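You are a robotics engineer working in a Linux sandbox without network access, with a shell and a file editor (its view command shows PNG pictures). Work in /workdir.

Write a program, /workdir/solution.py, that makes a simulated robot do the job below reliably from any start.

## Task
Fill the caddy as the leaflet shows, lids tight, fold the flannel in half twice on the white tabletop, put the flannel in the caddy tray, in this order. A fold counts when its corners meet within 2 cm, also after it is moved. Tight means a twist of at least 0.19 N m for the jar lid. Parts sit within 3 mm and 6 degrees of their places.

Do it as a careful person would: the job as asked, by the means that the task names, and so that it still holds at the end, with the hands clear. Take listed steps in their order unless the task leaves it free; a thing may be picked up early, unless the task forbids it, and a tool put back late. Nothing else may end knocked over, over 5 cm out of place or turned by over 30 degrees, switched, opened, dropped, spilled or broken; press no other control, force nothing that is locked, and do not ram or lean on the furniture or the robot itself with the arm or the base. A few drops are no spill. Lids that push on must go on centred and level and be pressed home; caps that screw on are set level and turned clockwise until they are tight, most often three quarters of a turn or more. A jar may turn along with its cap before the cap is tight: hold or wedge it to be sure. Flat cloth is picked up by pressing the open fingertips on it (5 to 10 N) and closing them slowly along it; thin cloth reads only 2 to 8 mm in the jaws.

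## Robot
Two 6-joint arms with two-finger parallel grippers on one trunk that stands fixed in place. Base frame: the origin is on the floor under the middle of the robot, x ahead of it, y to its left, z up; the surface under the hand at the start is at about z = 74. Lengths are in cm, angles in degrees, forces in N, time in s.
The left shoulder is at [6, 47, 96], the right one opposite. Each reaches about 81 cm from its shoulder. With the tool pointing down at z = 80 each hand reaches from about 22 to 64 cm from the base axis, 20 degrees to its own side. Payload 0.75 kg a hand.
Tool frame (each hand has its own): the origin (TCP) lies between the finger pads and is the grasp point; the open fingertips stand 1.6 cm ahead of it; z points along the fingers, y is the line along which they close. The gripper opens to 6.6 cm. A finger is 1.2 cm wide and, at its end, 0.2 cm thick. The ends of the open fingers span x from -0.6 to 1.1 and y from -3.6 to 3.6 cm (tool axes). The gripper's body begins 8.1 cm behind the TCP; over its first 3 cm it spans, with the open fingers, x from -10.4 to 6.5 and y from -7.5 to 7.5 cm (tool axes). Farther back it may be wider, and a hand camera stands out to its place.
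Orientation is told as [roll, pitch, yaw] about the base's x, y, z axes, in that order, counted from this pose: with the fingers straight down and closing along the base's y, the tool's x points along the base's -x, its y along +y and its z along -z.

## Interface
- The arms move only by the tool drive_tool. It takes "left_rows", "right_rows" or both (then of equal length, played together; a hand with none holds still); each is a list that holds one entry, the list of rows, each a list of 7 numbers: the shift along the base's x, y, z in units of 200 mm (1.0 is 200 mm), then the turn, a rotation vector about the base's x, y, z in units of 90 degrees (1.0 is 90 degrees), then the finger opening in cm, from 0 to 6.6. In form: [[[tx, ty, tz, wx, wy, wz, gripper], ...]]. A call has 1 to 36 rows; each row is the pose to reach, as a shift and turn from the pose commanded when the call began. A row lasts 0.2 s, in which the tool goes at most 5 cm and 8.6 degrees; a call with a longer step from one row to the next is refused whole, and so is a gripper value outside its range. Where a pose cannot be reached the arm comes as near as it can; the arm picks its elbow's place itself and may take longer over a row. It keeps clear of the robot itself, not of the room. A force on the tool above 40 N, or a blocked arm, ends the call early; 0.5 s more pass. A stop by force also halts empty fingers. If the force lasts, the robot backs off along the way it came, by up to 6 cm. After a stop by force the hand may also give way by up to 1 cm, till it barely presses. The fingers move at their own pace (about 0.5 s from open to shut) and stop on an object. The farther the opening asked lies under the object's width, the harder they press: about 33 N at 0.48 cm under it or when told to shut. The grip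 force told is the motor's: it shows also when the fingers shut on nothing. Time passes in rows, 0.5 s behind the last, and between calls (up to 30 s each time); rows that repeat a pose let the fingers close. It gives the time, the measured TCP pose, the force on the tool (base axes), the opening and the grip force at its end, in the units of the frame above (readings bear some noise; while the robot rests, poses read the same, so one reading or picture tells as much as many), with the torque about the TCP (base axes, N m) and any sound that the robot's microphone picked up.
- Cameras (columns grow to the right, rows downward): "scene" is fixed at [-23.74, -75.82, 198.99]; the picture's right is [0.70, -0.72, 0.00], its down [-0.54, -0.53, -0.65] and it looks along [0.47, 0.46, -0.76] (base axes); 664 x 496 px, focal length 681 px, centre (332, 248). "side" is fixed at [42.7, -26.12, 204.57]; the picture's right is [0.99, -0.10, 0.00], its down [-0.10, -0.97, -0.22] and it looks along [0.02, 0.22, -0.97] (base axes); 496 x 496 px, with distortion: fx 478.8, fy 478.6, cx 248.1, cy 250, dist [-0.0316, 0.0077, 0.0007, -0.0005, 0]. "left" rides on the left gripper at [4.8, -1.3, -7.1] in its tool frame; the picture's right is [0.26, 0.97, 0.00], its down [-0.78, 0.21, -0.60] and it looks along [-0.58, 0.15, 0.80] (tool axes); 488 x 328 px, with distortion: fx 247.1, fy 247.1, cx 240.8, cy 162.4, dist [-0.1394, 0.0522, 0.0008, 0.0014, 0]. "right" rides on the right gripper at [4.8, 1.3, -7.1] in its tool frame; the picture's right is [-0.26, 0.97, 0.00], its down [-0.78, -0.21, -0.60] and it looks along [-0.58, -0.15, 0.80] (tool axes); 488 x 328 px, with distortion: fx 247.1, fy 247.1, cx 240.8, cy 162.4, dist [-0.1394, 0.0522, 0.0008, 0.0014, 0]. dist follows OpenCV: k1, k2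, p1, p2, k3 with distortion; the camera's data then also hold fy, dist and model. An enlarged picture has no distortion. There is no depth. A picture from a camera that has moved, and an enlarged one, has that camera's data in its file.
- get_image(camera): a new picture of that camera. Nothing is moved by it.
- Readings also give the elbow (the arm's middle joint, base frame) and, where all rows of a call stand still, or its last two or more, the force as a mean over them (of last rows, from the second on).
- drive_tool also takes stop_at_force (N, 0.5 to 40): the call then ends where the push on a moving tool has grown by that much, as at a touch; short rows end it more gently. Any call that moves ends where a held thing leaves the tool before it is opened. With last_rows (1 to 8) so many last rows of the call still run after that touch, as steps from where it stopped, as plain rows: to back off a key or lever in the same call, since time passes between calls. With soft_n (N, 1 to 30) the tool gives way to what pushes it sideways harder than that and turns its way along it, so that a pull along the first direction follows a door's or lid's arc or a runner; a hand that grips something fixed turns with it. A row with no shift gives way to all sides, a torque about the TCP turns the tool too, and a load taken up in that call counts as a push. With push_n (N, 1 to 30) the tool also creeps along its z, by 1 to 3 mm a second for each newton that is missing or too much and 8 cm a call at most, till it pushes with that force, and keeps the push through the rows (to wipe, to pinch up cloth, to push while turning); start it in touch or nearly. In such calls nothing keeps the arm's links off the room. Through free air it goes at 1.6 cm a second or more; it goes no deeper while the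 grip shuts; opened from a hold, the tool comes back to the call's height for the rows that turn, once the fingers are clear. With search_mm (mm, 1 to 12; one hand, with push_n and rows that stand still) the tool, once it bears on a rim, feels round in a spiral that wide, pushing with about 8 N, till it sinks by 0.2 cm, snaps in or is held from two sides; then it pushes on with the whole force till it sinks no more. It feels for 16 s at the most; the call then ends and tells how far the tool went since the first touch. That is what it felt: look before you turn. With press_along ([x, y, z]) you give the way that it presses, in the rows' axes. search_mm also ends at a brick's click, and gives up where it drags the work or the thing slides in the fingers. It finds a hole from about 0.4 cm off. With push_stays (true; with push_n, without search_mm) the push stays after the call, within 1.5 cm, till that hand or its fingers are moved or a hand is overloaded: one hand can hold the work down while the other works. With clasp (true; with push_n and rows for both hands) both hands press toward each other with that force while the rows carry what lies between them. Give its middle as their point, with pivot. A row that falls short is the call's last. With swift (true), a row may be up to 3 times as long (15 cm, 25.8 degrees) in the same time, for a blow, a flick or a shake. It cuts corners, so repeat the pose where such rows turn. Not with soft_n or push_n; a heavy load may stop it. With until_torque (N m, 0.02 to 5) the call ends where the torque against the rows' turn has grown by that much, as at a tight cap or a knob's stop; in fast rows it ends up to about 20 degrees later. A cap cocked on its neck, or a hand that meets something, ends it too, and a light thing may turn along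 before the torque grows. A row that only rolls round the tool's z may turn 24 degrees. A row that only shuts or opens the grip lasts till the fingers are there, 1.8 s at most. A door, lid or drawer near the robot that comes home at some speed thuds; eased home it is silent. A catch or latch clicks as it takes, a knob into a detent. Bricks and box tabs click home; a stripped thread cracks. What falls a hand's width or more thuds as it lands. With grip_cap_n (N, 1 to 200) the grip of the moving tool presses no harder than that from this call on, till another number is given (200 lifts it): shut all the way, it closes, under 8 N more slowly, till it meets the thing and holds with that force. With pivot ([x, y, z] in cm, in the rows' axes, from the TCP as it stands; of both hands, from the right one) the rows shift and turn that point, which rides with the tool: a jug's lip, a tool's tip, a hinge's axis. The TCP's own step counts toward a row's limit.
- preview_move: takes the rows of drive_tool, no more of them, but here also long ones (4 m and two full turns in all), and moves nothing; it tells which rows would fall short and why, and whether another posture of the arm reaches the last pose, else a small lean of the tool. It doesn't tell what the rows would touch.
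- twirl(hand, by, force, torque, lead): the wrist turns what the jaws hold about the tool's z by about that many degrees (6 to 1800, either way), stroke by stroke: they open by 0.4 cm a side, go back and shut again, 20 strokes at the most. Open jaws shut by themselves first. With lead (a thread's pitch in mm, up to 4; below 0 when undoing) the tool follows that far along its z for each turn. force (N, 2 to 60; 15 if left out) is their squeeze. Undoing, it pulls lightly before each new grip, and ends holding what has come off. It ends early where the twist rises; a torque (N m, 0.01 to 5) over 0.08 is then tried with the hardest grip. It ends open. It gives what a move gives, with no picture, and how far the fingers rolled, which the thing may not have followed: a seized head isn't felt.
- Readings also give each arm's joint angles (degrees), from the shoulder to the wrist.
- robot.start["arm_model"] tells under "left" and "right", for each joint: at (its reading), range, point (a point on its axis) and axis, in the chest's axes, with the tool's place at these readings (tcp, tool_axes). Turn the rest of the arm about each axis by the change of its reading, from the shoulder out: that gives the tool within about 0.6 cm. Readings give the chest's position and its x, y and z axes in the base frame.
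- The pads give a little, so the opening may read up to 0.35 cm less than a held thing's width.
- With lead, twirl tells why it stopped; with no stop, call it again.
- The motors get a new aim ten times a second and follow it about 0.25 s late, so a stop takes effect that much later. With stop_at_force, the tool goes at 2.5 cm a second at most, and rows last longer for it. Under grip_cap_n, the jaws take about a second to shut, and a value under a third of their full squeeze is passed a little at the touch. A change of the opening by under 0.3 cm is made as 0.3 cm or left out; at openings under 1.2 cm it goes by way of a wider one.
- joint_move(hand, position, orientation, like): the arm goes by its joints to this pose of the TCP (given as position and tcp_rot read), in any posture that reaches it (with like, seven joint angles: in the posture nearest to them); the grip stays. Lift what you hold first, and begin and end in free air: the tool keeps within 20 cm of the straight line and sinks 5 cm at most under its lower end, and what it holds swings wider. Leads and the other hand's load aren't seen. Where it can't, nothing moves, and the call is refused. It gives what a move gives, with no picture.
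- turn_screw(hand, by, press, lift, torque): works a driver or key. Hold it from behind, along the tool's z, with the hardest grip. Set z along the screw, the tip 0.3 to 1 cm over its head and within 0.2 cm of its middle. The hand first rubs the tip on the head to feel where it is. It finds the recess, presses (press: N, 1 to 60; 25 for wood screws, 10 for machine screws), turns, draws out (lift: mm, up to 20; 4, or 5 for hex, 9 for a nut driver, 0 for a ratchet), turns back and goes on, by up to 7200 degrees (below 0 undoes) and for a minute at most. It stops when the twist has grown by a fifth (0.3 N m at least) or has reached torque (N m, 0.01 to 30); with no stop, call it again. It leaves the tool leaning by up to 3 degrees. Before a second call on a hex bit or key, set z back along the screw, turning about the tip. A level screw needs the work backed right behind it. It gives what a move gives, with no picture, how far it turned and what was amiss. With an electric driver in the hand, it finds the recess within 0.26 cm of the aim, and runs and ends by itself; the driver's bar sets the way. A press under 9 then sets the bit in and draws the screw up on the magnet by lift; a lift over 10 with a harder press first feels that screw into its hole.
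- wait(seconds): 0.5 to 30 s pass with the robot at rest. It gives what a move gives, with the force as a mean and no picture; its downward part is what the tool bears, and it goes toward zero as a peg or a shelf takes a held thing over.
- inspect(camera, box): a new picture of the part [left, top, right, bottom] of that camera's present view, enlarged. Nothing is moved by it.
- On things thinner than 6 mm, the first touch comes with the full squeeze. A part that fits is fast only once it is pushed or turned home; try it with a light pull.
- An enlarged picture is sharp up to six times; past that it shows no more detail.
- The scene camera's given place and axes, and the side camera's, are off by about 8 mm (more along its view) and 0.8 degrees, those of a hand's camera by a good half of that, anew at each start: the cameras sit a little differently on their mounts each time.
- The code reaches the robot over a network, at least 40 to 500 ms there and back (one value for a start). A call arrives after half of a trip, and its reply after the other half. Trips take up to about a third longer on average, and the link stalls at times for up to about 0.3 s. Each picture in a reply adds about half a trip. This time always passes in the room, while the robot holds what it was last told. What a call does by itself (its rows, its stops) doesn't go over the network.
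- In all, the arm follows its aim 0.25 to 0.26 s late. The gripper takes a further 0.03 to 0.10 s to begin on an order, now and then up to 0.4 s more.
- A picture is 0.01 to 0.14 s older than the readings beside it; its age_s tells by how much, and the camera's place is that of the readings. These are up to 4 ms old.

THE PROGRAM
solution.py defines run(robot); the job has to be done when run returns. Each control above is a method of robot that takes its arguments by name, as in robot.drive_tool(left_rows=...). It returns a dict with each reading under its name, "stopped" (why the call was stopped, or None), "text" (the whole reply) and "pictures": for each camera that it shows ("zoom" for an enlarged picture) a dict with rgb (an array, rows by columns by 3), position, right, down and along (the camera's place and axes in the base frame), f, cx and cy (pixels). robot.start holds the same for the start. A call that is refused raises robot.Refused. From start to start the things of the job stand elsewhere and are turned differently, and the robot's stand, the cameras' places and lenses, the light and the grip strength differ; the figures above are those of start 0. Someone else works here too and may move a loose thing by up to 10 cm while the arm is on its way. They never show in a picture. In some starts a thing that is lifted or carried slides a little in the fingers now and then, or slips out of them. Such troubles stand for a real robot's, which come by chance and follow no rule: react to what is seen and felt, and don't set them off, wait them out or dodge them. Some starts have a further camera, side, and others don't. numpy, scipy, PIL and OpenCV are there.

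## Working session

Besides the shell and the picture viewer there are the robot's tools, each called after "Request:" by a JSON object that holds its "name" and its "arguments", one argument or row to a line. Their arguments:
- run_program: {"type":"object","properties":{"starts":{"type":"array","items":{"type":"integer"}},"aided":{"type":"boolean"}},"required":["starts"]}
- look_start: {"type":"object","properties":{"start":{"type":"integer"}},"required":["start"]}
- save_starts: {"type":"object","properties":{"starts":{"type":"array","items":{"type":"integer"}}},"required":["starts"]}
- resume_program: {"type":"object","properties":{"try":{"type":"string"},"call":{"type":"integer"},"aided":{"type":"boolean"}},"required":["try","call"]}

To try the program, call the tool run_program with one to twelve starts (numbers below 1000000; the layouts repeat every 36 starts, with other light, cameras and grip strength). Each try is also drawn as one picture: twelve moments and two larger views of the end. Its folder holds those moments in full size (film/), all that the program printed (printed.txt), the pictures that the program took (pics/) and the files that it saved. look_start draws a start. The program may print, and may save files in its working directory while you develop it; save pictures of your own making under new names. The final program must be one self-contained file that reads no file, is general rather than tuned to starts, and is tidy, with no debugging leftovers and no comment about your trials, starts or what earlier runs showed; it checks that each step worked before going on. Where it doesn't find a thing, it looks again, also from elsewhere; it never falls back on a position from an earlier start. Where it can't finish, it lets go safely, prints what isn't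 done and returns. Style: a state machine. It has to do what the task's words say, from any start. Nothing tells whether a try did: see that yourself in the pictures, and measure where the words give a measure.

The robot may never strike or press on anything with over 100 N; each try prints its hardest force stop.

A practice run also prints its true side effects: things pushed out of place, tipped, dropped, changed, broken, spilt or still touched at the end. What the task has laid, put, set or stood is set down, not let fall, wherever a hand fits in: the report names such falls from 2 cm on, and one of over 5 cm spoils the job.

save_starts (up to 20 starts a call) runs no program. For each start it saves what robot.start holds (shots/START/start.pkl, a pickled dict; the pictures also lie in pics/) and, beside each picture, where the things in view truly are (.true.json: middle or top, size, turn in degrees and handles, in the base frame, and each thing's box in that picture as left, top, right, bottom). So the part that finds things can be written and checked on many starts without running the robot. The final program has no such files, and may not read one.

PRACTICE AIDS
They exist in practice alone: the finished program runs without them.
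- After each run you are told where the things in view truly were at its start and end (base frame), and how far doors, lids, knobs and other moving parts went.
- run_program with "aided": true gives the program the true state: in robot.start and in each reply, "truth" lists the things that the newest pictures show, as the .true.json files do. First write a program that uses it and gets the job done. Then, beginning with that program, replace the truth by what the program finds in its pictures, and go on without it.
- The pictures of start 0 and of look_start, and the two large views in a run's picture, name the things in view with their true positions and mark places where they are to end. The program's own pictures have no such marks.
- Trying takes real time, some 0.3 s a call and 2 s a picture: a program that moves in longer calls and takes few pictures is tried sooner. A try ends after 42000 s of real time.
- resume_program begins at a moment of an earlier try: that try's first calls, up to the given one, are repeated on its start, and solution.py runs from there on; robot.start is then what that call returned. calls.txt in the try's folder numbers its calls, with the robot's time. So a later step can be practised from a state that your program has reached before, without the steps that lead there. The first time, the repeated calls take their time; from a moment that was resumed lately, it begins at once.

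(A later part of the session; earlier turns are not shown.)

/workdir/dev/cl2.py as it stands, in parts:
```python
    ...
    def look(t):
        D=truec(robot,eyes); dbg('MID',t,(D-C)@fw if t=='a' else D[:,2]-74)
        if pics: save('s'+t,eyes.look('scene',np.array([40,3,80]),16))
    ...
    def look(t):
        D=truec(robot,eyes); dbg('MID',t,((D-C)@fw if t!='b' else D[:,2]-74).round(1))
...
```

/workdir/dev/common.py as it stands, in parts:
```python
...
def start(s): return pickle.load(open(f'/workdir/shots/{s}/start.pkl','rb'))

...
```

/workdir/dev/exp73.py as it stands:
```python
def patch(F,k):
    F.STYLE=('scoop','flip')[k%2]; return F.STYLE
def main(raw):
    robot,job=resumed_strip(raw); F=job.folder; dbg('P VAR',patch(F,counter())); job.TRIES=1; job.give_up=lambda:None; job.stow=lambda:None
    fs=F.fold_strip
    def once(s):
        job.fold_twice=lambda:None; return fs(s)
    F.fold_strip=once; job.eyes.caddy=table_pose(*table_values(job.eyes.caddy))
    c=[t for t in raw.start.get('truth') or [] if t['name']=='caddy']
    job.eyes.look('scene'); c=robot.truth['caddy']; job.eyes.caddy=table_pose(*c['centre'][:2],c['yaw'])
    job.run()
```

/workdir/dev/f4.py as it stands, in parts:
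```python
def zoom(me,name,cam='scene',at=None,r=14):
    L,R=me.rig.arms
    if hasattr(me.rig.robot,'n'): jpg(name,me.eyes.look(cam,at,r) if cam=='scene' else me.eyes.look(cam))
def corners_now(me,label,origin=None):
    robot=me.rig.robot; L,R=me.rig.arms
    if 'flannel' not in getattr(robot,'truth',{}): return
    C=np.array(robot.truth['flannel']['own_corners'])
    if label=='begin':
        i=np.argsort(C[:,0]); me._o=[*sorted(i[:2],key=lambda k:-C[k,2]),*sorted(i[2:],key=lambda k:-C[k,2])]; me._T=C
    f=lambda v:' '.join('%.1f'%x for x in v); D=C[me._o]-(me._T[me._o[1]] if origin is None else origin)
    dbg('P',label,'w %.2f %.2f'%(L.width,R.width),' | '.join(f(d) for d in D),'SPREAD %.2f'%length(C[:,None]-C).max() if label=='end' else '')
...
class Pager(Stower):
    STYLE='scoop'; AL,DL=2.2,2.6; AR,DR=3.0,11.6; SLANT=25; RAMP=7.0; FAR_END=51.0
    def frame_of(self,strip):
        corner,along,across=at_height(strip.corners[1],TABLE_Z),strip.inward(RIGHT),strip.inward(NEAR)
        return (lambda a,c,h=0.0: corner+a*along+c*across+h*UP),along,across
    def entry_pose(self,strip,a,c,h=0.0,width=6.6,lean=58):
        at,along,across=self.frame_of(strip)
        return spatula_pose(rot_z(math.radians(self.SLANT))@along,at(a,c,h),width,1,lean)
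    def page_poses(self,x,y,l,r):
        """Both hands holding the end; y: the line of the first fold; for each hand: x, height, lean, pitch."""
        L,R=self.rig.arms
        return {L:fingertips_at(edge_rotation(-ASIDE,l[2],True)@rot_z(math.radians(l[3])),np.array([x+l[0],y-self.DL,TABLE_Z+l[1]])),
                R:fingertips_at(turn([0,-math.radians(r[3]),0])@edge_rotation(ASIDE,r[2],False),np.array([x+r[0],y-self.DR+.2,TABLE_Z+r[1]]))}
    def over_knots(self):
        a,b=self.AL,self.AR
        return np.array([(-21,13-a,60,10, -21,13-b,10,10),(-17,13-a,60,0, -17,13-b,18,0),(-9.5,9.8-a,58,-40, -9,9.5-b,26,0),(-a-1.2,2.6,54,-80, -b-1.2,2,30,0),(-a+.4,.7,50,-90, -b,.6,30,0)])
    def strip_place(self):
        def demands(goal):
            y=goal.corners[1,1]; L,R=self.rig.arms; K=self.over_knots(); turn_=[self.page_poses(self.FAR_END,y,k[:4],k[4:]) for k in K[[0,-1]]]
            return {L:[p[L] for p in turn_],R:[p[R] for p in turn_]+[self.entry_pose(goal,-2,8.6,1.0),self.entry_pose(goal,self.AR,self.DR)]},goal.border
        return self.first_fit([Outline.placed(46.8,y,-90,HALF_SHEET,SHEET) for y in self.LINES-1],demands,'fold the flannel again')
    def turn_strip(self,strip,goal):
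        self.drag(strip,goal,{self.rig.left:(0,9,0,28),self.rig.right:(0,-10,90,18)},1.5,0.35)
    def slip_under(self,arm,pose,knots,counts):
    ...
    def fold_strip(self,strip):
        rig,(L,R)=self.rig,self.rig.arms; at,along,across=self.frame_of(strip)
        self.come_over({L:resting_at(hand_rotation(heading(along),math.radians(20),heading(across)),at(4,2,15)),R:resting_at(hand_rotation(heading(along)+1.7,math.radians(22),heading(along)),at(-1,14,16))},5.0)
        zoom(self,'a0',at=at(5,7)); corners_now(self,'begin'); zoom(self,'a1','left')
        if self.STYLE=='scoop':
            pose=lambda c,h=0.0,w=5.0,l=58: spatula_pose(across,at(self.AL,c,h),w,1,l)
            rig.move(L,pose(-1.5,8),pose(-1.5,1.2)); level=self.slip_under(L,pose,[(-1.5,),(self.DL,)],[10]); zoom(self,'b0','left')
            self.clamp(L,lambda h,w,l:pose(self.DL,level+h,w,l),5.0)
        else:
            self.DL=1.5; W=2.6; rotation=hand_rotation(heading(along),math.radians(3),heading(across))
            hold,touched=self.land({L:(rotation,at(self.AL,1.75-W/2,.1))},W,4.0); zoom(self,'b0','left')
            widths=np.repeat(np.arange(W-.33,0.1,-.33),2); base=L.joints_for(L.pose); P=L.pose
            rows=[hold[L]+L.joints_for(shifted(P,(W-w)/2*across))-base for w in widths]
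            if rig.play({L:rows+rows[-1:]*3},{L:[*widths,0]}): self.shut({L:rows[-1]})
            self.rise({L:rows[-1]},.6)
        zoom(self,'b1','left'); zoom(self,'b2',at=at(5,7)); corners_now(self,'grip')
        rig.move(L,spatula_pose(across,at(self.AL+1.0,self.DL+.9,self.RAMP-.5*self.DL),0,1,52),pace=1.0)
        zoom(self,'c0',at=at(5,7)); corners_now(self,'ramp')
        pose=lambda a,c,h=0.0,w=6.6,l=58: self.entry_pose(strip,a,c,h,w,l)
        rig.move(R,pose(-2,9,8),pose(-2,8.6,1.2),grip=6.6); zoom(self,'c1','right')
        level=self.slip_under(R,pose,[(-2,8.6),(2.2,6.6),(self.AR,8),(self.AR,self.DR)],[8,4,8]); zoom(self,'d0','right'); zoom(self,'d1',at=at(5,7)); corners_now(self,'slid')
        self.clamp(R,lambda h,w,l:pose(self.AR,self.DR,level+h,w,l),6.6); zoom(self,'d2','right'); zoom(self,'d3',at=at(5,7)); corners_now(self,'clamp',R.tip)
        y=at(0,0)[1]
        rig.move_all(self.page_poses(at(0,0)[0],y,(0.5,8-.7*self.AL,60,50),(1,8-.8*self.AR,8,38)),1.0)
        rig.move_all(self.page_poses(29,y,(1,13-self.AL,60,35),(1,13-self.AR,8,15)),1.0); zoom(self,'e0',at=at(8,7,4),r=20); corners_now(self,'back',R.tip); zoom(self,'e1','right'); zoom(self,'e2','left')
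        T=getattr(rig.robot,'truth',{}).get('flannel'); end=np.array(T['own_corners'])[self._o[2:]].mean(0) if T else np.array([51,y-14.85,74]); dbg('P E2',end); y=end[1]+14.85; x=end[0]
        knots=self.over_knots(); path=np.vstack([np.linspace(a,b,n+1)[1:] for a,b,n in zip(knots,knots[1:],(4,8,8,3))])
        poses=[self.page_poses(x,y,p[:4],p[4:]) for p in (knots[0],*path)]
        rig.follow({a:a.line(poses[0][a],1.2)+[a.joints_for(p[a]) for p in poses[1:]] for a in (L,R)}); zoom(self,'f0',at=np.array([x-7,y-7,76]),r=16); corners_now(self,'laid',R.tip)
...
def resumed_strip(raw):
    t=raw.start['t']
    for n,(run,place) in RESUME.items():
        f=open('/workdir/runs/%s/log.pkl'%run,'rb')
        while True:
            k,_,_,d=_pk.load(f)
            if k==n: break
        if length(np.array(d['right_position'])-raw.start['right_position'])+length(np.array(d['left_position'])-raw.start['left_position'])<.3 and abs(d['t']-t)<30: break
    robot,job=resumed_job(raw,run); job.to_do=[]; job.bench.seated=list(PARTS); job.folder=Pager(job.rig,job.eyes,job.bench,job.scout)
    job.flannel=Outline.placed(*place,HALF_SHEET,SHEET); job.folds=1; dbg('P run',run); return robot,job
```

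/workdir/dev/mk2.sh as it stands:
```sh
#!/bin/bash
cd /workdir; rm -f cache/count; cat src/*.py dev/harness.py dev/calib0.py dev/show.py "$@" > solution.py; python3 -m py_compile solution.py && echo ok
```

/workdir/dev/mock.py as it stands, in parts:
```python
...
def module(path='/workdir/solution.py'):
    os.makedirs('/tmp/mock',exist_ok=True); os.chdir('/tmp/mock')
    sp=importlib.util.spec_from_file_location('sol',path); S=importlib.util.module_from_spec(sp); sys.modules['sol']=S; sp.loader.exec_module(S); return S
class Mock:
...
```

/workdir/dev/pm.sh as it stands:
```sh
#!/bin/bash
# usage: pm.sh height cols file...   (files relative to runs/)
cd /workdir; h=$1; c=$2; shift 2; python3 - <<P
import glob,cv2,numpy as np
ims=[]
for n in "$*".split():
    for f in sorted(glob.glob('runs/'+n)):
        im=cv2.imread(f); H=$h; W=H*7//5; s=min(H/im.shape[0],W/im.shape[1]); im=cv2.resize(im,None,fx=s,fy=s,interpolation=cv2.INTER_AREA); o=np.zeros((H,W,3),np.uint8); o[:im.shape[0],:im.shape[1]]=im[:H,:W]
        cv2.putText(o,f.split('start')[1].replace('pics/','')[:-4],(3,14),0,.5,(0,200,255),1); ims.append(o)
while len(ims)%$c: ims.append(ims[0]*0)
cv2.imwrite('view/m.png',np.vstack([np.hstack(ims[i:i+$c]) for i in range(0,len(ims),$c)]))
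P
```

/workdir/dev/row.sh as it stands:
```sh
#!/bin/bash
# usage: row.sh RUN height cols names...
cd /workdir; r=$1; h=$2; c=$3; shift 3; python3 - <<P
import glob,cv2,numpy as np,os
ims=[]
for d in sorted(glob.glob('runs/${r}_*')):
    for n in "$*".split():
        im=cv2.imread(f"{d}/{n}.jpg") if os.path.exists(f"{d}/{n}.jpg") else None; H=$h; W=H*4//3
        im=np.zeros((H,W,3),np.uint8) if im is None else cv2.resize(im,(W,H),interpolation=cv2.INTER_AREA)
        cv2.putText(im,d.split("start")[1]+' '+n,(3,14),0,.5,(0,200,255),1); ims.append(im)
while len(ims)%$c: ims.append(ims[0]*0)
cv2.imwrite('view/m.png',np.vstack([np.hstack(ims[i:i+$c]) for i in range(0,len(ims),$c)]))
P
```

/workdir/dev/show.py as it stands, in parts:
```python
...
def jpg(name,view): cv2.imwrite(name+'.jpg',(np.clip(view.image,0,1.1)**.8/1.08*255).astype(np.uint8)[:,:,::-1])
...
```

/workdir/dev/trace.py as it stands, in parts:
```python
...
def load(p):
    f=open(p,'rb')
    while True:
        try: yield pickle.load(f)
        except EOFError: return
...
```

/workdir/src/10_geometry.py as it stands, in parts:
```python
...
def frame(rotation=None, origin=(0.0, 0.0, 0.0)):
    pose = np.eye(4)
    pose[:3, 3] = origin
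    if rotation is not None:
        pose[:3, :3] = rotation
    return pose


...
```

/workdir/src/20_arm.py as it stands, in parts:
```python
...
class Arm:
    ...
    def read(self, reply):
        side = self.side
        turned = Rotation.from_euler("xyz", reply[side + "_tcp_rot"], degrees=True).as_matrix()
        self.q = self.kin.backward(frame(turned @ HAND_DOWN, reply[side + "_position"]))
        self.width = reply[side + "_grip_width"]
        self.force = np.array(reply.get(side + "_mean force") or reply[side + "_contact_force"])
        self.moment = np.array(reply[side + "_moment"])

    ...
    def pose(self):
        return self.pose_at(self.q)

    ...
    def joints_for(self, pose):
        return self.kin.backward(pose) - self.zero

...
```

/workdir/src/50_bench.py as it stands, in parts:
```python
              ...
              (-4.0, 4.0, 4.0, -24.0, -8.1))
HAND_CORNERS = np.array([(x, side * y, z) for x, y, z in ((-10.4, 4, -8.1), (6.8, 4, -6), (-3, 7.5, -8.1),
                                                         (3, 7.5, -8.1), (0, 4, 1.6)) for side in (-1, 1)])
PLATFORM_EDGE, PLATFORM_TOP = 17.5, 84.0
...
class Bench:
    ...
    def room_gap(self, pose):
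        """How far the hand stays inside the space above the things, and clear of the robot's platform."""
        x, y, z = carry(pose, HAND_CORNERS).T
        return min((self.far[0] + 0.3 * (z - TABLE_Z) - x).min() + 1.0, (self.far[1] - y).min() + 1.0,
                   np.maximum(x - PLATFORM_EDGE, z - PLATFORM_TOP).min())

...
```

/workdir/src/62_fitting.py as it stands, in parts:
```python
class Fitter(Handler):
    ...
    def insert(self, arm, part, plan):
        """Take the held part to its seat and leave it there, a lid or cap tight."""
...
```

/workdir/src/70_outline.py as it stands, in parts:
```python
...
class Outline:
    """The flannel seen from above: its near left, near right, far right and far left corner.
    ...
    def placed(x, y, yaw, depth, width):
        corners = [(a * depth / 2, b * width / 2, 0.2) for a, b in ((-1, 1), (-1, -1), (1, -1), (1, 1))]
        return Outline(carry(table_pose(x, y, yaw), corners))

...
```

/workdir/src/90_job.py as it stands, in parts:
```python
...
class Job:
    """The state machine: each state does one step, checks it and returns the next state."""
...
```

Request:
{"name": "resume_program", "arguments": {
  "try": "083_start0",
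  "call": 415,
  "aided": true
}}

```text
start 0: the program ran to its end; ended at 629 s after 0 calls; force stops 0; side effects: none; picture: runs/094_start0/film.png
truly, at the start (base frame, cm): caddy middle [44.4, -29.0, 75.5], turned -68.0 degrees; soaking jar middle [36.8, 34.5, 76.8], turned 49.0 degrees; ring sieve middle [37.9, 56.6, 76.3], turned -4.0 degrees; silver wash bottle middle [39.3, 24.6, 78.5], turned 122.0 degrees; eye loupe middle [27.8, 15.1, 76.2], turned 4.0 degrees; ring brush middle [43.7, 37.4, 78.5], turned -106.0 degrees; jar lid middle [26.2, 40.6, 74.7], turned 100.0 degrees; bottle cap middle [53.2, 44.6, 75.0], turned -69.0 degrees; flannel middle [48.2, 4.5, 74.2], its own corners [[31.9, 17.2, 74.1], [34.9, -11.2, 74.3], [64.5, -8.3, 74.1], [61.6, 20.2, 74.1]], 96% lying open; white tabletop top [56.2, 7.5, 74.0], turned -90.0 degrees; caddy tray top [48.7, -27.3, 74.8], turned -68.0 degrees; leaflet middle [75.6, -12.2, 87.3], turned -93.0 degrees
truly, at the end (base frame, cm): caddy middle [44.4, -29.0, 75.5], turned -68.0 degrees; soaking jar middle [32.7, -26.7, 77.6], turned -164.0 degrees; ring sieve middle [32.7, -26.6, 77.5], turned -146.0 degrees; silver wash bottle middle [33.5, -34.1, 79.3], turned 78.0 degrees; eye loupe middle [36.0, -40.3, 77.0], turned -6.0 degrees; ring brush middle [39.3, -35.2, 79.4], turned 154.0 degrees; jar lid middle [32.7, -26.7, 80.0], turned 170.0 degrees; bottle cap middle [33.5, -34.1, 83.4], turned -130.0 degrees; flannel middle [36.4, 2.2, 74.2], its own corners [[43.3, 17.0, 74.1], [43.2, -12.9, 74.1], [43.6, -12.6, 74.2], [43.8, 17.2, 74.2]], 52% lying open; white tabletop top [56.2, 7.5, 74.0], turned -90.0 degrees; caddy tray top [48.7, -27.2, 74.8], turned -68.0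 degrees
```

Request:
{"name": "resume_program", "arguments": {
  "try": "083_start9",
  "call": 432,
  "aided": true
}}

```text
start 9: the program ran to its end; ended at 732 s after 0 calls; force stops 0; side effects: none; picture: runs/095_start9/film.png
truly, at the start (base frame, cm): caddy middle [43.2, -30.4, 75.5], turned 68.0 degrees; soaking jar middle [34.2, 50.7, 76.8], turned 84.0 degrees; ring sieve middle [27.1, 32.4, 76.3], turned 25.0 degrees; silver wash bottle middle [51.3, 29.2, 78.5], turned 100.0 degrees; eye loupe middle [50.8, 36.3, 76.2], turned -110.0 degrees; ring brush middle [46.6, 45.5, 78.5], turned -60.0 degrees; jar lid middle [34.0, 21.7, 74.7], turned -101.0 degrees; bottle cap middle [27.4, 21.3, 75.0], turned 179.0 degrees; flannel middle [48.2, 4.5, 74.2], its own corners [[31.9, 17.2, 74.1], [34.9, -11.2, 74.3], [64.5, -8.3, 74.1], [61.6, 20.2, 74.1]], 96% lying open; white tabletop top [56.2, 7.5, 74.0], turned -90.0 degrees; caddy tray top [38.9, -28.7, 74.8], turned 68.0 degrees
truly, at the end (base frame, cm): caddy middle [43.2, -30.3, 75.5], turned 68.0 degrees; soaking jar middle [50.0, -40.0, 77.6], turned 175.0 degrees; ring sieve middle [50.0, -39.8, 77.5], turned 158.0 degrees; silver wash bottle middle [54.7, -34.0, 79.3], turned 3.0 degrees; eye loupe middle [57.1, -27.9, 77.0], turned 59.0 degrees; ring brush middle [51.1, -29.2, 79.4], turned 145.0 degrees; jar lid middle [50.0, -40.0, 80.0], turned -136.0 degrees; bottle cap middle [54.7, -34.0, 83.4], turned -130.0 degrees; flannel middle [35.4, 1.8, 74.2], its own corners [[42.3, 16.6, 74.1], [42.1, -13.3, 74.1], [42.6, -13.1, 74.2], [42.8, 16.7, 74.2]], 49% lying open; white tabletop top [56.2, 7.5, 74.0], turned -90.0 degrees; caddy tray top [38.9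, -28.6, 74.8], turned 68.0 degrees
```

```bash
cd /workdir && cat runs/094_start0/debug.txt; python3 - <<'E'
import pickle
f=open('runs/094_start0/log.pkl','rb'); print(pickle.load(f)[3].keys())
E
```

```text
CRASH Traceback (most recent call last):
  File "solution.py", line 2262, in run
    try: main(robot)
         ~~~~^^^^^^^
  File "solution.py", line 2430, in main
    robot,job=resumed_strip(raw); F=job.folder; dbg('P VAR',patch(F,counter())); job.TRIES=1; job.give_up=lambda:None; job.stow=lambda:None
              ~~~~~~~~~~~~~^^^^^
  File "solution.py", line 2424, in resumed_strip
    if length(np.array(d['right_position'])-raw.start['right_position'])+length(np.array(d['left_position'])-raw.start['left_position'])<.3 and abs(d['t']-t)<30: break
                       ~^^^^^^^^^^^^^^^^^^
KeyError: 'right_position'
Traceback (most recent call last):
  File "<stdin>", line 2, in <module>
FileNotFoundError: [Errno 2] No such file or directory: 'runs/094_start0/log.pkl'
```

```bash
cd /workdir && python3 - <<'E'
s=open('dev/f4.py').read()
s=s.replace("            k,_,_,d=_pk.load(f)\n","            k,_,_,e=_pk.load(f); d=e if 'right_position' in e else d\n").replace(" and abs(d['t']-t)<30","")
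open('dev/f4.py','w').write(s)
E
dev/mk2.sh dev/f4.py dev/exp73.py
```

```text
ok
```

Request:
{"name": "resume_program", "arguments": {
  "try": "083_start0",
  "call": 415,
  "aided": true
}}

```text
start 0: the program ran to its end; ended at 686 s after 35 calls; force stops 0; side effects: flannel is still touched; picture: runs/096_start0/film.png
truly, at the start (base frame, cm): caddy middle [44.4, -29.0, 75.5], turned -68.0 degrees; soaking jar middle [36.8, 34.5, 76.8], turned 49.0 degrees; ring sieve middle [37.9, 56.6, 76.3], turned -4.0 degrees; silver wash bottle middle [39.3, 24.6, 78.5], turned 122.0 degrees; eye loupe middle [27.8, 15.1, 76.2], turned 4.0 degrees; ring brush middle [43.7, 37.4, 78.5], turned -106.0 degrees; jar lid middle [26.2, 40.6, 74.7], turned 100.0 degrees; bottle cap middle [53.2, 44.6, 75.0], turned -69.0 degrees; flannel middle [48.2, 4.5, 74.2], its own corners [[31.9, 17.2, 74.1], [34.9, -11.2, 74.3], [64.5, -8.3, 74.1], [61.6, 20.2, 74.1]], 96% lying open; white tabletop top [56.2, 7.5, 74.0], turned -90.0 degrees; caddy tray top [48.7, -27.3, 74.8], turned -68.0 degrees; leaflet middle [75.6, -12.2, 87.3], turned -93.0 degrees
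truly, at the end (base frame, cm): caddy middle [44.4, -29.0, 75.5], turned -68.0 degrees; soaking jar middle [32.7, -26.7, 77.6], turned -164.0 degrees; silver wash bottle middle [33.5, -34.1, 79.3], turned 78.0 degrees; eye loupe middle [36.0, -40.3, 77.0], turned -6.0 degrees; ring brush middle [39.3, -35.2, 79.4], turned 154.0 degrees; jar lid middle [32.7, -26.7, 80.0], turned 170.0 degrees; bottle cap middle [33.5, -34.1, 83.4], turned -130.0 degrees; flannel middle [47.1, 1.5, 75.2], its own corners [[61.9, -4.7, 74.1], [32.0, -4.7, 74.1], [32.2, -5.1, 74.2], [62.1, -5.2, 74.2]], 47% lying open; white tabletop top [56.2, 7.5, 74.0], turned -90.0 degrees; caddy tray top [48.7, -27.2, 74.8], turned -68.0 degrees; leaflet middle [75.6, -12.2, 87.3], turned -93.0 degrees
fold_twice: a hand is out of reach
```

```bash
cd /workdir && cat runs/096_start0/debug.txt | cut -c1-200
```

```text
P run 083_start0
P VAR scoop
SEEN 3 1 [36.4  1.8 -1.3] [30.1 14.6 30.  14.7] [1.  0.9 0.9 1. ] true gaps [0.5 0.5]
DRAG [36.45  1.81 -1.26] [ 46.8   1.  -90. ] [(45, 0, 1.0), (0, 0, 1.0)]
SEEN 18 1 [ 47.1   1.2 -89.5] [30.  15.  30.  14.7] [1. 1. 1. 1.] true gaps [0.5 0.5]
P begin w 5.03 4.97 0.3 -0.4 0.1 | 0.0 0.0 0.0 | 30.1 0.6 0.1 | 29.9 1.1 0.0 
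P grip w 0.25 4.97 0.4 -0.9 0.1 | 0.2 -0.5 0.0 | 30.2 0.7 0.1 | 30.0 1.2 0.0 
P ramp w 0.25 4.97 0.0 0.8 0.1 | -0.2 1.2 0.0 | 29.9 0.7 0.1 | 29.7 1.2 0.0 

TROUBLE 32 fold_twice a hand is out of reach [(array([35.38,  5.99, 81.01]), 0.25), (array([30.71, -0.23, 79.71]), 6.57)]
```

```bash
cd /workdir && dev/row.sh 096 300 3 a1 b0 b1 a0 b2 c0; python3 - <<'E'
import pickle
f=open('runs/096_start0/log.pkl','rb')
while True:
    k,n,kw,d=pickle.load(f)
    if k==32: print(d['text'][:1500]); break
E
```

```text
t: 685.8
left_position: [34.22, 5.53, 80.94]
left_tcp_rot: [-51.7, -2.3, -3.4]
left_contact_force: [0.5, -1.2, -5.3]
left_moment: [0.1, -0.1, 0.15]
left_grip_width: 0.25
left_grasp_force: 33.1
left_joint angles: [41.9, 33.0, 0.0, 112.0, 95.8, 37.0, -46.3]
left_elbow: [21.91, 32.71, 117.91]
right_position: [31.26, -0.68, 79.42]
right_tcp_rot: [-57.6, -1.6, 112.5]
right_contact_force: [-1.2, -7.4, 6.6]
right_moment: [0.26, 0.79, 0.28]
right_grip_width: 6.57
right_grasp_force: 0.0
right_joint angles: [76.1, 40.4, 0.0, 105.5, -100.5, 43.1, 51.2]
right_elbow: [11.78, -23.7, 115.01]
right hand out of reach, approached as far as the arm can: row 16 (row 16: the arm would meet the robot's body; short by 0.4 cm and 0.0 degrees)
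right joints allow a turn about the tool's z of: [120.0, 0.0]
chest position: [-0.01, -0.01, 95.98]
chest axes: [[1.0, 0.0, 0.0], [0.0, 1.0, 0.0], [0.0, 0.0, 1.0]]
```

View /workdir/view/m.png

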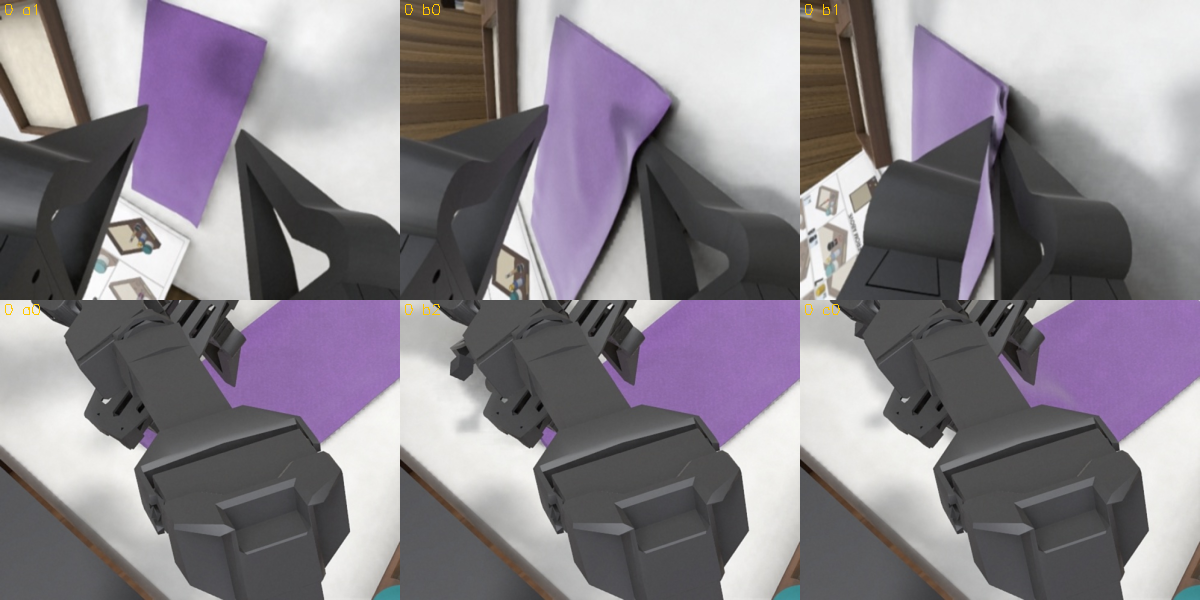

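```bash
cd /workdir && ls runs/096_start0/*.jpg | xargs -n1 basename | tr '\n' ' '; dev/pm.sh 420 2 '096_start0/b0.jpg' '096_start0/b1.jpg' '096_start0/001_trouble_.jpg' '096_start0/002_trouble_.jpg'
```

```text
001_trouble_.jpg 002_trouble_.jpg 003_trouble_.jpg a0.jpg a1.jpg b0.jpg b1.jpg b2.jpg c0.jpg 
```

View /workdir/view/m.png

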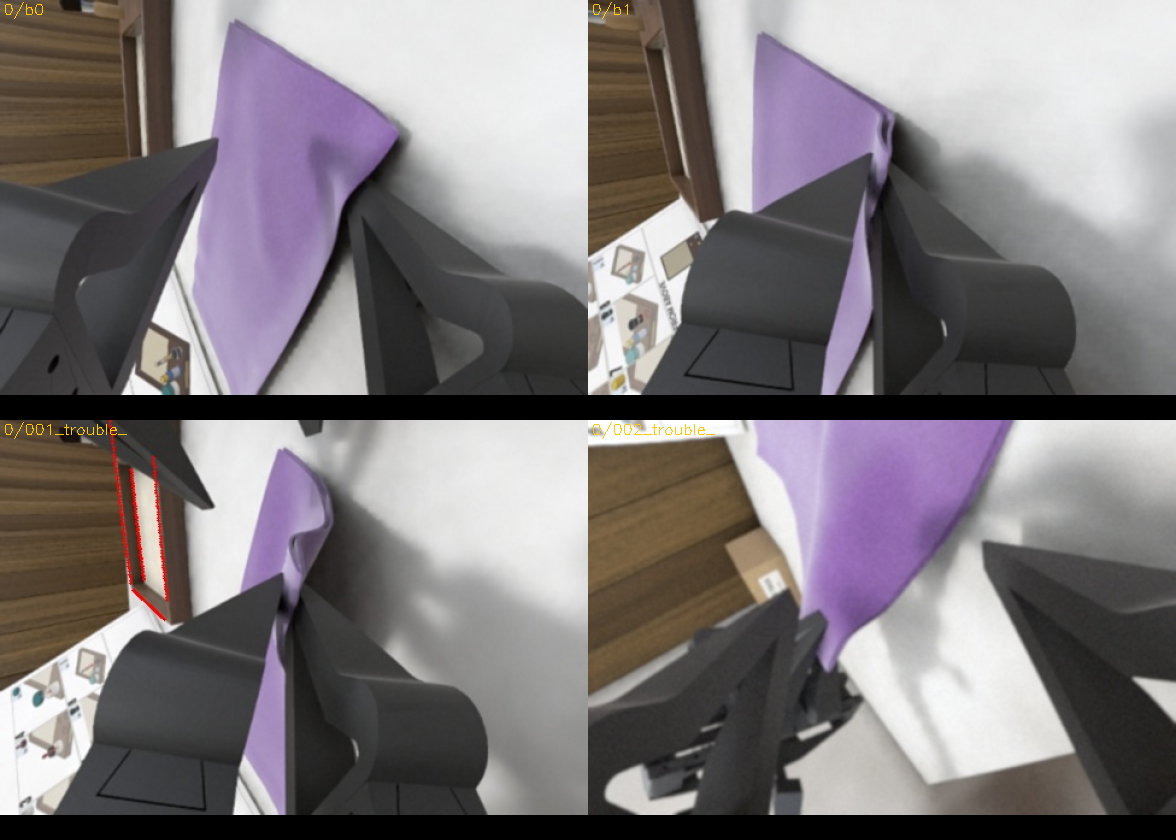

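```bash
cd /workdir && python3 - <<'E'
s=open('src/50_bench.py').read()
s=s.replace("((-10.4, 4, -8.1), (6.8, 4, -6), (-3, 7.5, -8.1),\n                                                         (3, 7.5, -8.1), (0, 4, 1.6))","((-10.4, 4, -8.1), (-10.4, 3, -14), (6.8, 4, -6),\n                                                         (-3, 7.5, -8.1), (3, 7.5, -8.1), (0, 4, 1.6))")
open('src/50_bench.py','w').write(s)
s=open('dev/f4.py').read()
s=s.replace("Outline.placed(46.8,y","Outline.placed(48.5,y").replace("(0,9,0,28),self.rig.right:(0,-10,90,18)","(0,8,0,28),self.rig.right:(0,-11,90,18)")
s=s.replace("self.entry_pose(goal,-2,8.6,1.0)","self.entry_pose(goal,-1,8.0,0,6.6,54)").replace("pose(-2,9,8),pose(-2,8.6,1.2)","pose(-1,8.5,8,6.6,50),pose(-1,8.0,1.2)").replace("[(-2,8.6),(2.2,6.6),(self.AR,8)","[(-1,8.0),(2.2,6.6),(self.AR,8)").replace("w=6.6,l=58: self.entry_pose(strip,a,c,h,w,l)","w=6.6,l=None: self.entry_pose(strip,a,c,h,w,l or min(55+a,58))")
s=s.replace("""    if hasattr(me.rig.robot,'n'): jpg(name,me.eyes.look(cam,at,r) if cam=='scene' else me.eyes.look(cam))""","""    robot=me.rig.robot
    if not hasattr(robot,'n'): return
    if cam=='scene' and 'side' in robot.start['pictures']:
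        p=robot.start['pictures']['side']; d=at-np.array(p['position']); z=d@p['along']; u,v,k=p['cx']+p['f']*(d@p['right'])/z,p['cy']+p['f']*(d@p['down'])/z,p['f']*r/z
        cv2.imwrite(name+'.jpg',robot.inspect(camera='side',box=[int(u-k*4/3),int(v-k),int(u+k*4/3),int(v+k)])['pictures']['zoom']['rgb'][:,:,::-1])
    else: jpg(name,me.eyes.look(cam,at,r) if cam=='scene' else me.eyes.look(cam))""")
s=s.replace("zoom(self,'a0',at=at(5,7)); corners_now(self,'begin'); zoom(self,'a1','left')","zoom(self,'a1','left'); corners_now(self,'begin')").replace(" zoom(self,'b2',at=at(5,7));","")
open('dev/f4.py','w').write(s)
s=open('dev/exp73.py').read().replace("('scoop','flip')[k%2]","'scoop'"); open('dev/exp73.py','w').write(s)
E
dev/mk2.sh dev/f4.py dev/exp73.py && python3 dev/tq17.py 0 1 3 9 | tail; python3 - <<'E'
import sys; sys.path.insert(0,'/workdir/dev')
from mock import *
S=module(); m=Mock(S); J=S.Job(m); print(J.bench.room_gap(S.frame(Ro.from_euler('xyz',[-57.6,-1.6,112.5],degrees=True).as_matrix()@S.HAND_DOWN,[31.26,-.68,79.42])))
E
```

```text
ok
 0 scoop !! there is no room to fold the flannel again [] body/obst/room [9 9 9]
 1 scoop !! there is no room to fold the flannel again [] body/obst/room [9 9 9]
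 3 scoop !! there is no room to fold the flannel again [] body/obst/room [9 9 9]
 9 scoop !! there is no room to fold the flannel again [] body/obst/room [9 9 9]
0.6770392168857882
```

```bash
cd /workdir && cat > dev/tq18.py <<'E'
import sys; sys.path.insert(0,'/workdir/dev')
from mock import *
S=module(); m=Mock(S); J=S.Job(m); L,R=J.rig.arms; F=S.Pager(J.rig,J.eyes,J.bench,J.scout)
q=lambda a,P:'%s g%.1f'%(np.degrees(a.joints_for(P)).round().astype(int),J.bench.room_gap(P))
g=S.Outline.placed(48.5,2,-90,14.85,29.7); yc=g.corners[1,1]
for k in F.over_knots(): p=F.page_poses(51,yc,k[:4],k[4:]); print(q(L,p[L]),q(R,p[R]))
for sl in (10,25,40):
  F.SLANT=sl; print(sl,[q(R,F.entry_pose(g,-1,8,0,6.6,l)) for l in (50,54,58)],q(R,F.entry_pose(g,3,11.2)))
E
python3 dev/tq18.py
```

```text
[ -42   23  127 -111   44  -23] g5.6 [ 64  29  90  -6  48 -24] g7.5
[ -37   26  120 -103   45  -39] g9.0 [ 54  32  86  14  49 -44] g9.0
[-32  37 104 -91  46 -88] g13.0 [ 45  42  77  26  45 -61] g13.7
[ -29   49   87  -80   46 -137] g5.5 [ 40  52  68  33  45 -71] g7.4
[ -29   53   81  -73   45 -154] g3.8 [ 39  56  64  33  45 -71] g5.8
10 ['[ 75  48  87 -72  47  28] g1.9', '[ 76  49  88 -77  49  34] g1.2', '[ 77  50  88 -82  52  39] g0.6'] [ 71  47  94 -89  48  43] g4.6
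25 ['[ 72  44  96 -88  34  32] g0.4', '[ 73  45  97 -96  37  41] g-0.4', '[  74   46   99 -102   41   48] g-1.0'] [  68   44  103 -112   38   54] g3.0
40 ['[  68   41  102 -113   23   44] g0.4', '[  69   42  104 -123   28   55] g-0.5', '[  70   43  106 -130   33   62] g-1.4'] [  62   42  109 -143   32   69] g2.5
```

```bash
cd /workdir && sed -i 's/SLANT=25/SLANT=10/; s/self.entry_pose(goal,-1,8.0,0,6.6,54)/self.entry_pose(goal,-1,7.0,0,6.6,51)/; s/pose(-1,8.5,8,6.6,50),pose(-1,8.0,1.2)/pose(-1,7.5,8,6.6,48),pose(-1,7.0,1.2)/; s/\[(-1,8.0),(2.2,6.6),(self.AR,8)/[(-1,7.0),(2.0,6.5),(self.AR,8)/; s/min(55+a,58)/min(52.5+1.6*a,58)/; s/AR,DR=3.0,11.6/AR,DR=3.0,12.3/' dev/f4.py; dev/mk2.sh dev/f4.py dev/exp73.py && python3 dev/tq17.py 0 1 3 9 | tail
```

```text
ok
HANDS 0.6 (array([37.3,  5.8, 82.1]), array([36.8,  1.5, 78.2]))
 0 scoop B 1.0 [[(45, 0, 1.0), (0, 0, 1.0)]] body/obst/room [-0.5  1.3 -1.1]
HANDS 0.0 (array([37.2,  7.7, 91.3]), array([32.5, -5.5, 91.7]))
HANDS 0.7 (array([37.3,  4.8, 82.1]), array([36.6,  0.8, 77.9]))
 1 scoop B 0.0 [[(45, 10, 1.0), (-45, 0, 1.0)]] body/obst/room [-0.5  0.7 -1.1]
HANDS 0.5 (array([37.2,  6.8, 82. ]), array([36.8,  2.5, 78.3]))
 3 scoop B 2.0 [[(45, 0, 1.0), (0, 0, 1.0)]] body/obst/room [-0.5  0.8 -1.1]
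HANDS 0.6 (array([37.3,  4.8, 82.1]), array([36.8,  0.5, 78.1]))
 9 scoop B 0.0 [[(45, 10, 1.0), (0, 0, 1.0)]] body/obst/room [-0.5  0.4 -1.1]
```

Request:
{"name": "resume_program", "arguments": {
  "try": "083_start0",
  "call": 415,
  "aided": true
}}

```text
start 0: the program ran to its end; ended at 727 s after 53 calls; force stops 0; side effects: none; picture: runs/097_start0/film.png
truly, at the start (base frame, cm): caddy middle [44.4, -29.0, 75.5], turned -68.0 degrees; soaking jar middle [36.8, 34.5, 76.8], turned 49.0 degrees; ring sieve middle [37.9, 56.6, 76.3], turned -4.0 degrees; silver wash bottle middle [39.3, 24.6, 78.5], turned 122.0 degrees; eye loupe middle [27.8, 15.1, 76.2], turned 4.0 degrees; ring brush middle [43.7, 37.4, 78.5], turned -106.0 degrees; jar lid middle [26.2, 40.6, 74.7], turned 100.0 degrees; bottle cap middle [53.2, 44.6, 75.0], turned -69.0 degrees; flannel middle [48.2, 4.5, 74.2], its own corners [[31.9, 17.2, 74.1], [34.9, -11.2, 74.3], [64.5, -8.3, 74.1], [61.6, 20.2, 74.1]], 96% lying open; white tabletop top [56.2, 7.5, 74.0], turned -90.0 degrees; caddy tray top [48.7, -27.3, 74.8], turned -68.0 degrees; leaflet middle [75.6, -12.2, 87.3], turned -93.0 degrees
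truly, at the end (base frame, cm): caddy middle [44.4, -29.0, 75.5], turned -68.0 degrees; soaking jar middle [32.7, -26.7, 77.6], turned -164.0 degrees; silver wash bottle middle [33.5, -34.1, 79.3], turned 78.0 degrees; eye loupe middle [36.0, -40.3, 77.0], turned -6.0 degrees; ring brush middle [39.3, -35.2, 79.4], turned 154.0 degrees; jar lid middle [32.7, -26.7, 80.0], turned 170.0 degrees; bottle cap middle [33.5, -34.1, 83.4], turned -130.0 degrees; flannel middle [46.0, 3.7, 74.4], its own corners [[52.1, -3.6, 74.1], [54.7, -1.7, 74.6], [54.7, -1.3, 74.2], [52.3, -4.0, 74.2]], 29% lying open; white tabletop top [56.2, 7.5, 74.0], turned -90.0 degrees; caddy tray top [48.7, -27.2, 74.8], turned -68.0 degrees
```

```bash
cd /workdir && cat runs/097_start0/debug.txt | cut -c1-200;  dev/row.sh 097 270 4 c0 c1 d0 d1 d2 d3 e0 e1 e2 f0 f1
```

```text
P run 083_start0
P VAR scoop
SEEN 3 1 [36.4  1.8 -1.3] [30.1 14.6 30.  14.6] [1.  0.9 0.9 1. ] true gaps [0.5 0.5]
DRAG [36.44  1.8  -1.28] [ 48.5   1.  -90. ] [(45, 0, 1.0), (0, 0, 1.0)]
SEEN 18 1 [ 48.7   1.  -90. ] [30.1 14.9 30.  14.8] [1. 1. 1. 1.] true gaps [0.5 0.6]
P begin w 4.98 4.97 0.3 -0.5 0.1 | 0.0 0.0 0.0 | 30.1 0.3 0.1 | 29.9 0.8 0.0 
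P grip w 0.24 4.97 0.5 -0.8 0.1 | 0.3 -0.5 0.0 | 30.2 0.4 0.1 | 30.0 0.9 0.0 
P ramp w 0.24 4.97 -0.2 0.9 0.1 | -0.3 1.2 0.0 | 29.8 0.4 0.1 | 29.6 0.9 0.0 
P slid w 0.24 6.57 0.3 0.5 2.0 | 0.2 0.7 1.9 | 29.8 0.4 0.1 | 29.6 0.9 0.0 
P clamp w 0.24 0.25 -2.8 -1.4 2.4 | -2.9 -1.1 2.2 | 26.0 -1.5 -0.7 | 25.8 -1.0 -0.8 
P back w 0.24 0.25 -0.9 -1.2 3.5 | -1.2 -0.9 3.6 | 21.8 0.7 -9.8 | 21.5 1.1 -9.9 
P E2 [51.65 -3.05 74.15]
P laid w 0.22 0.25 0.3 -1.6 2.7 | 0.1 -1.8 3.2 | 1.7 -3.5 -1.2 | 1.5 -3.1 -1.3 
P end w 2.04 6.01 21.0 4.6 0.1 | 21.0 4.2 0.5 | 18.6 1.9 0.1 | 18.4 2.3 0.0 SPREAD 3.61
SEEN 53 2 [46.3  3.3  4.1] [15.2 15.8 17.  14.6] [1.  0.9 0.6 1. ] true spread 3.61 [ 0.   0.4 -2.7 -1.7 -2.6 -2.1]
```

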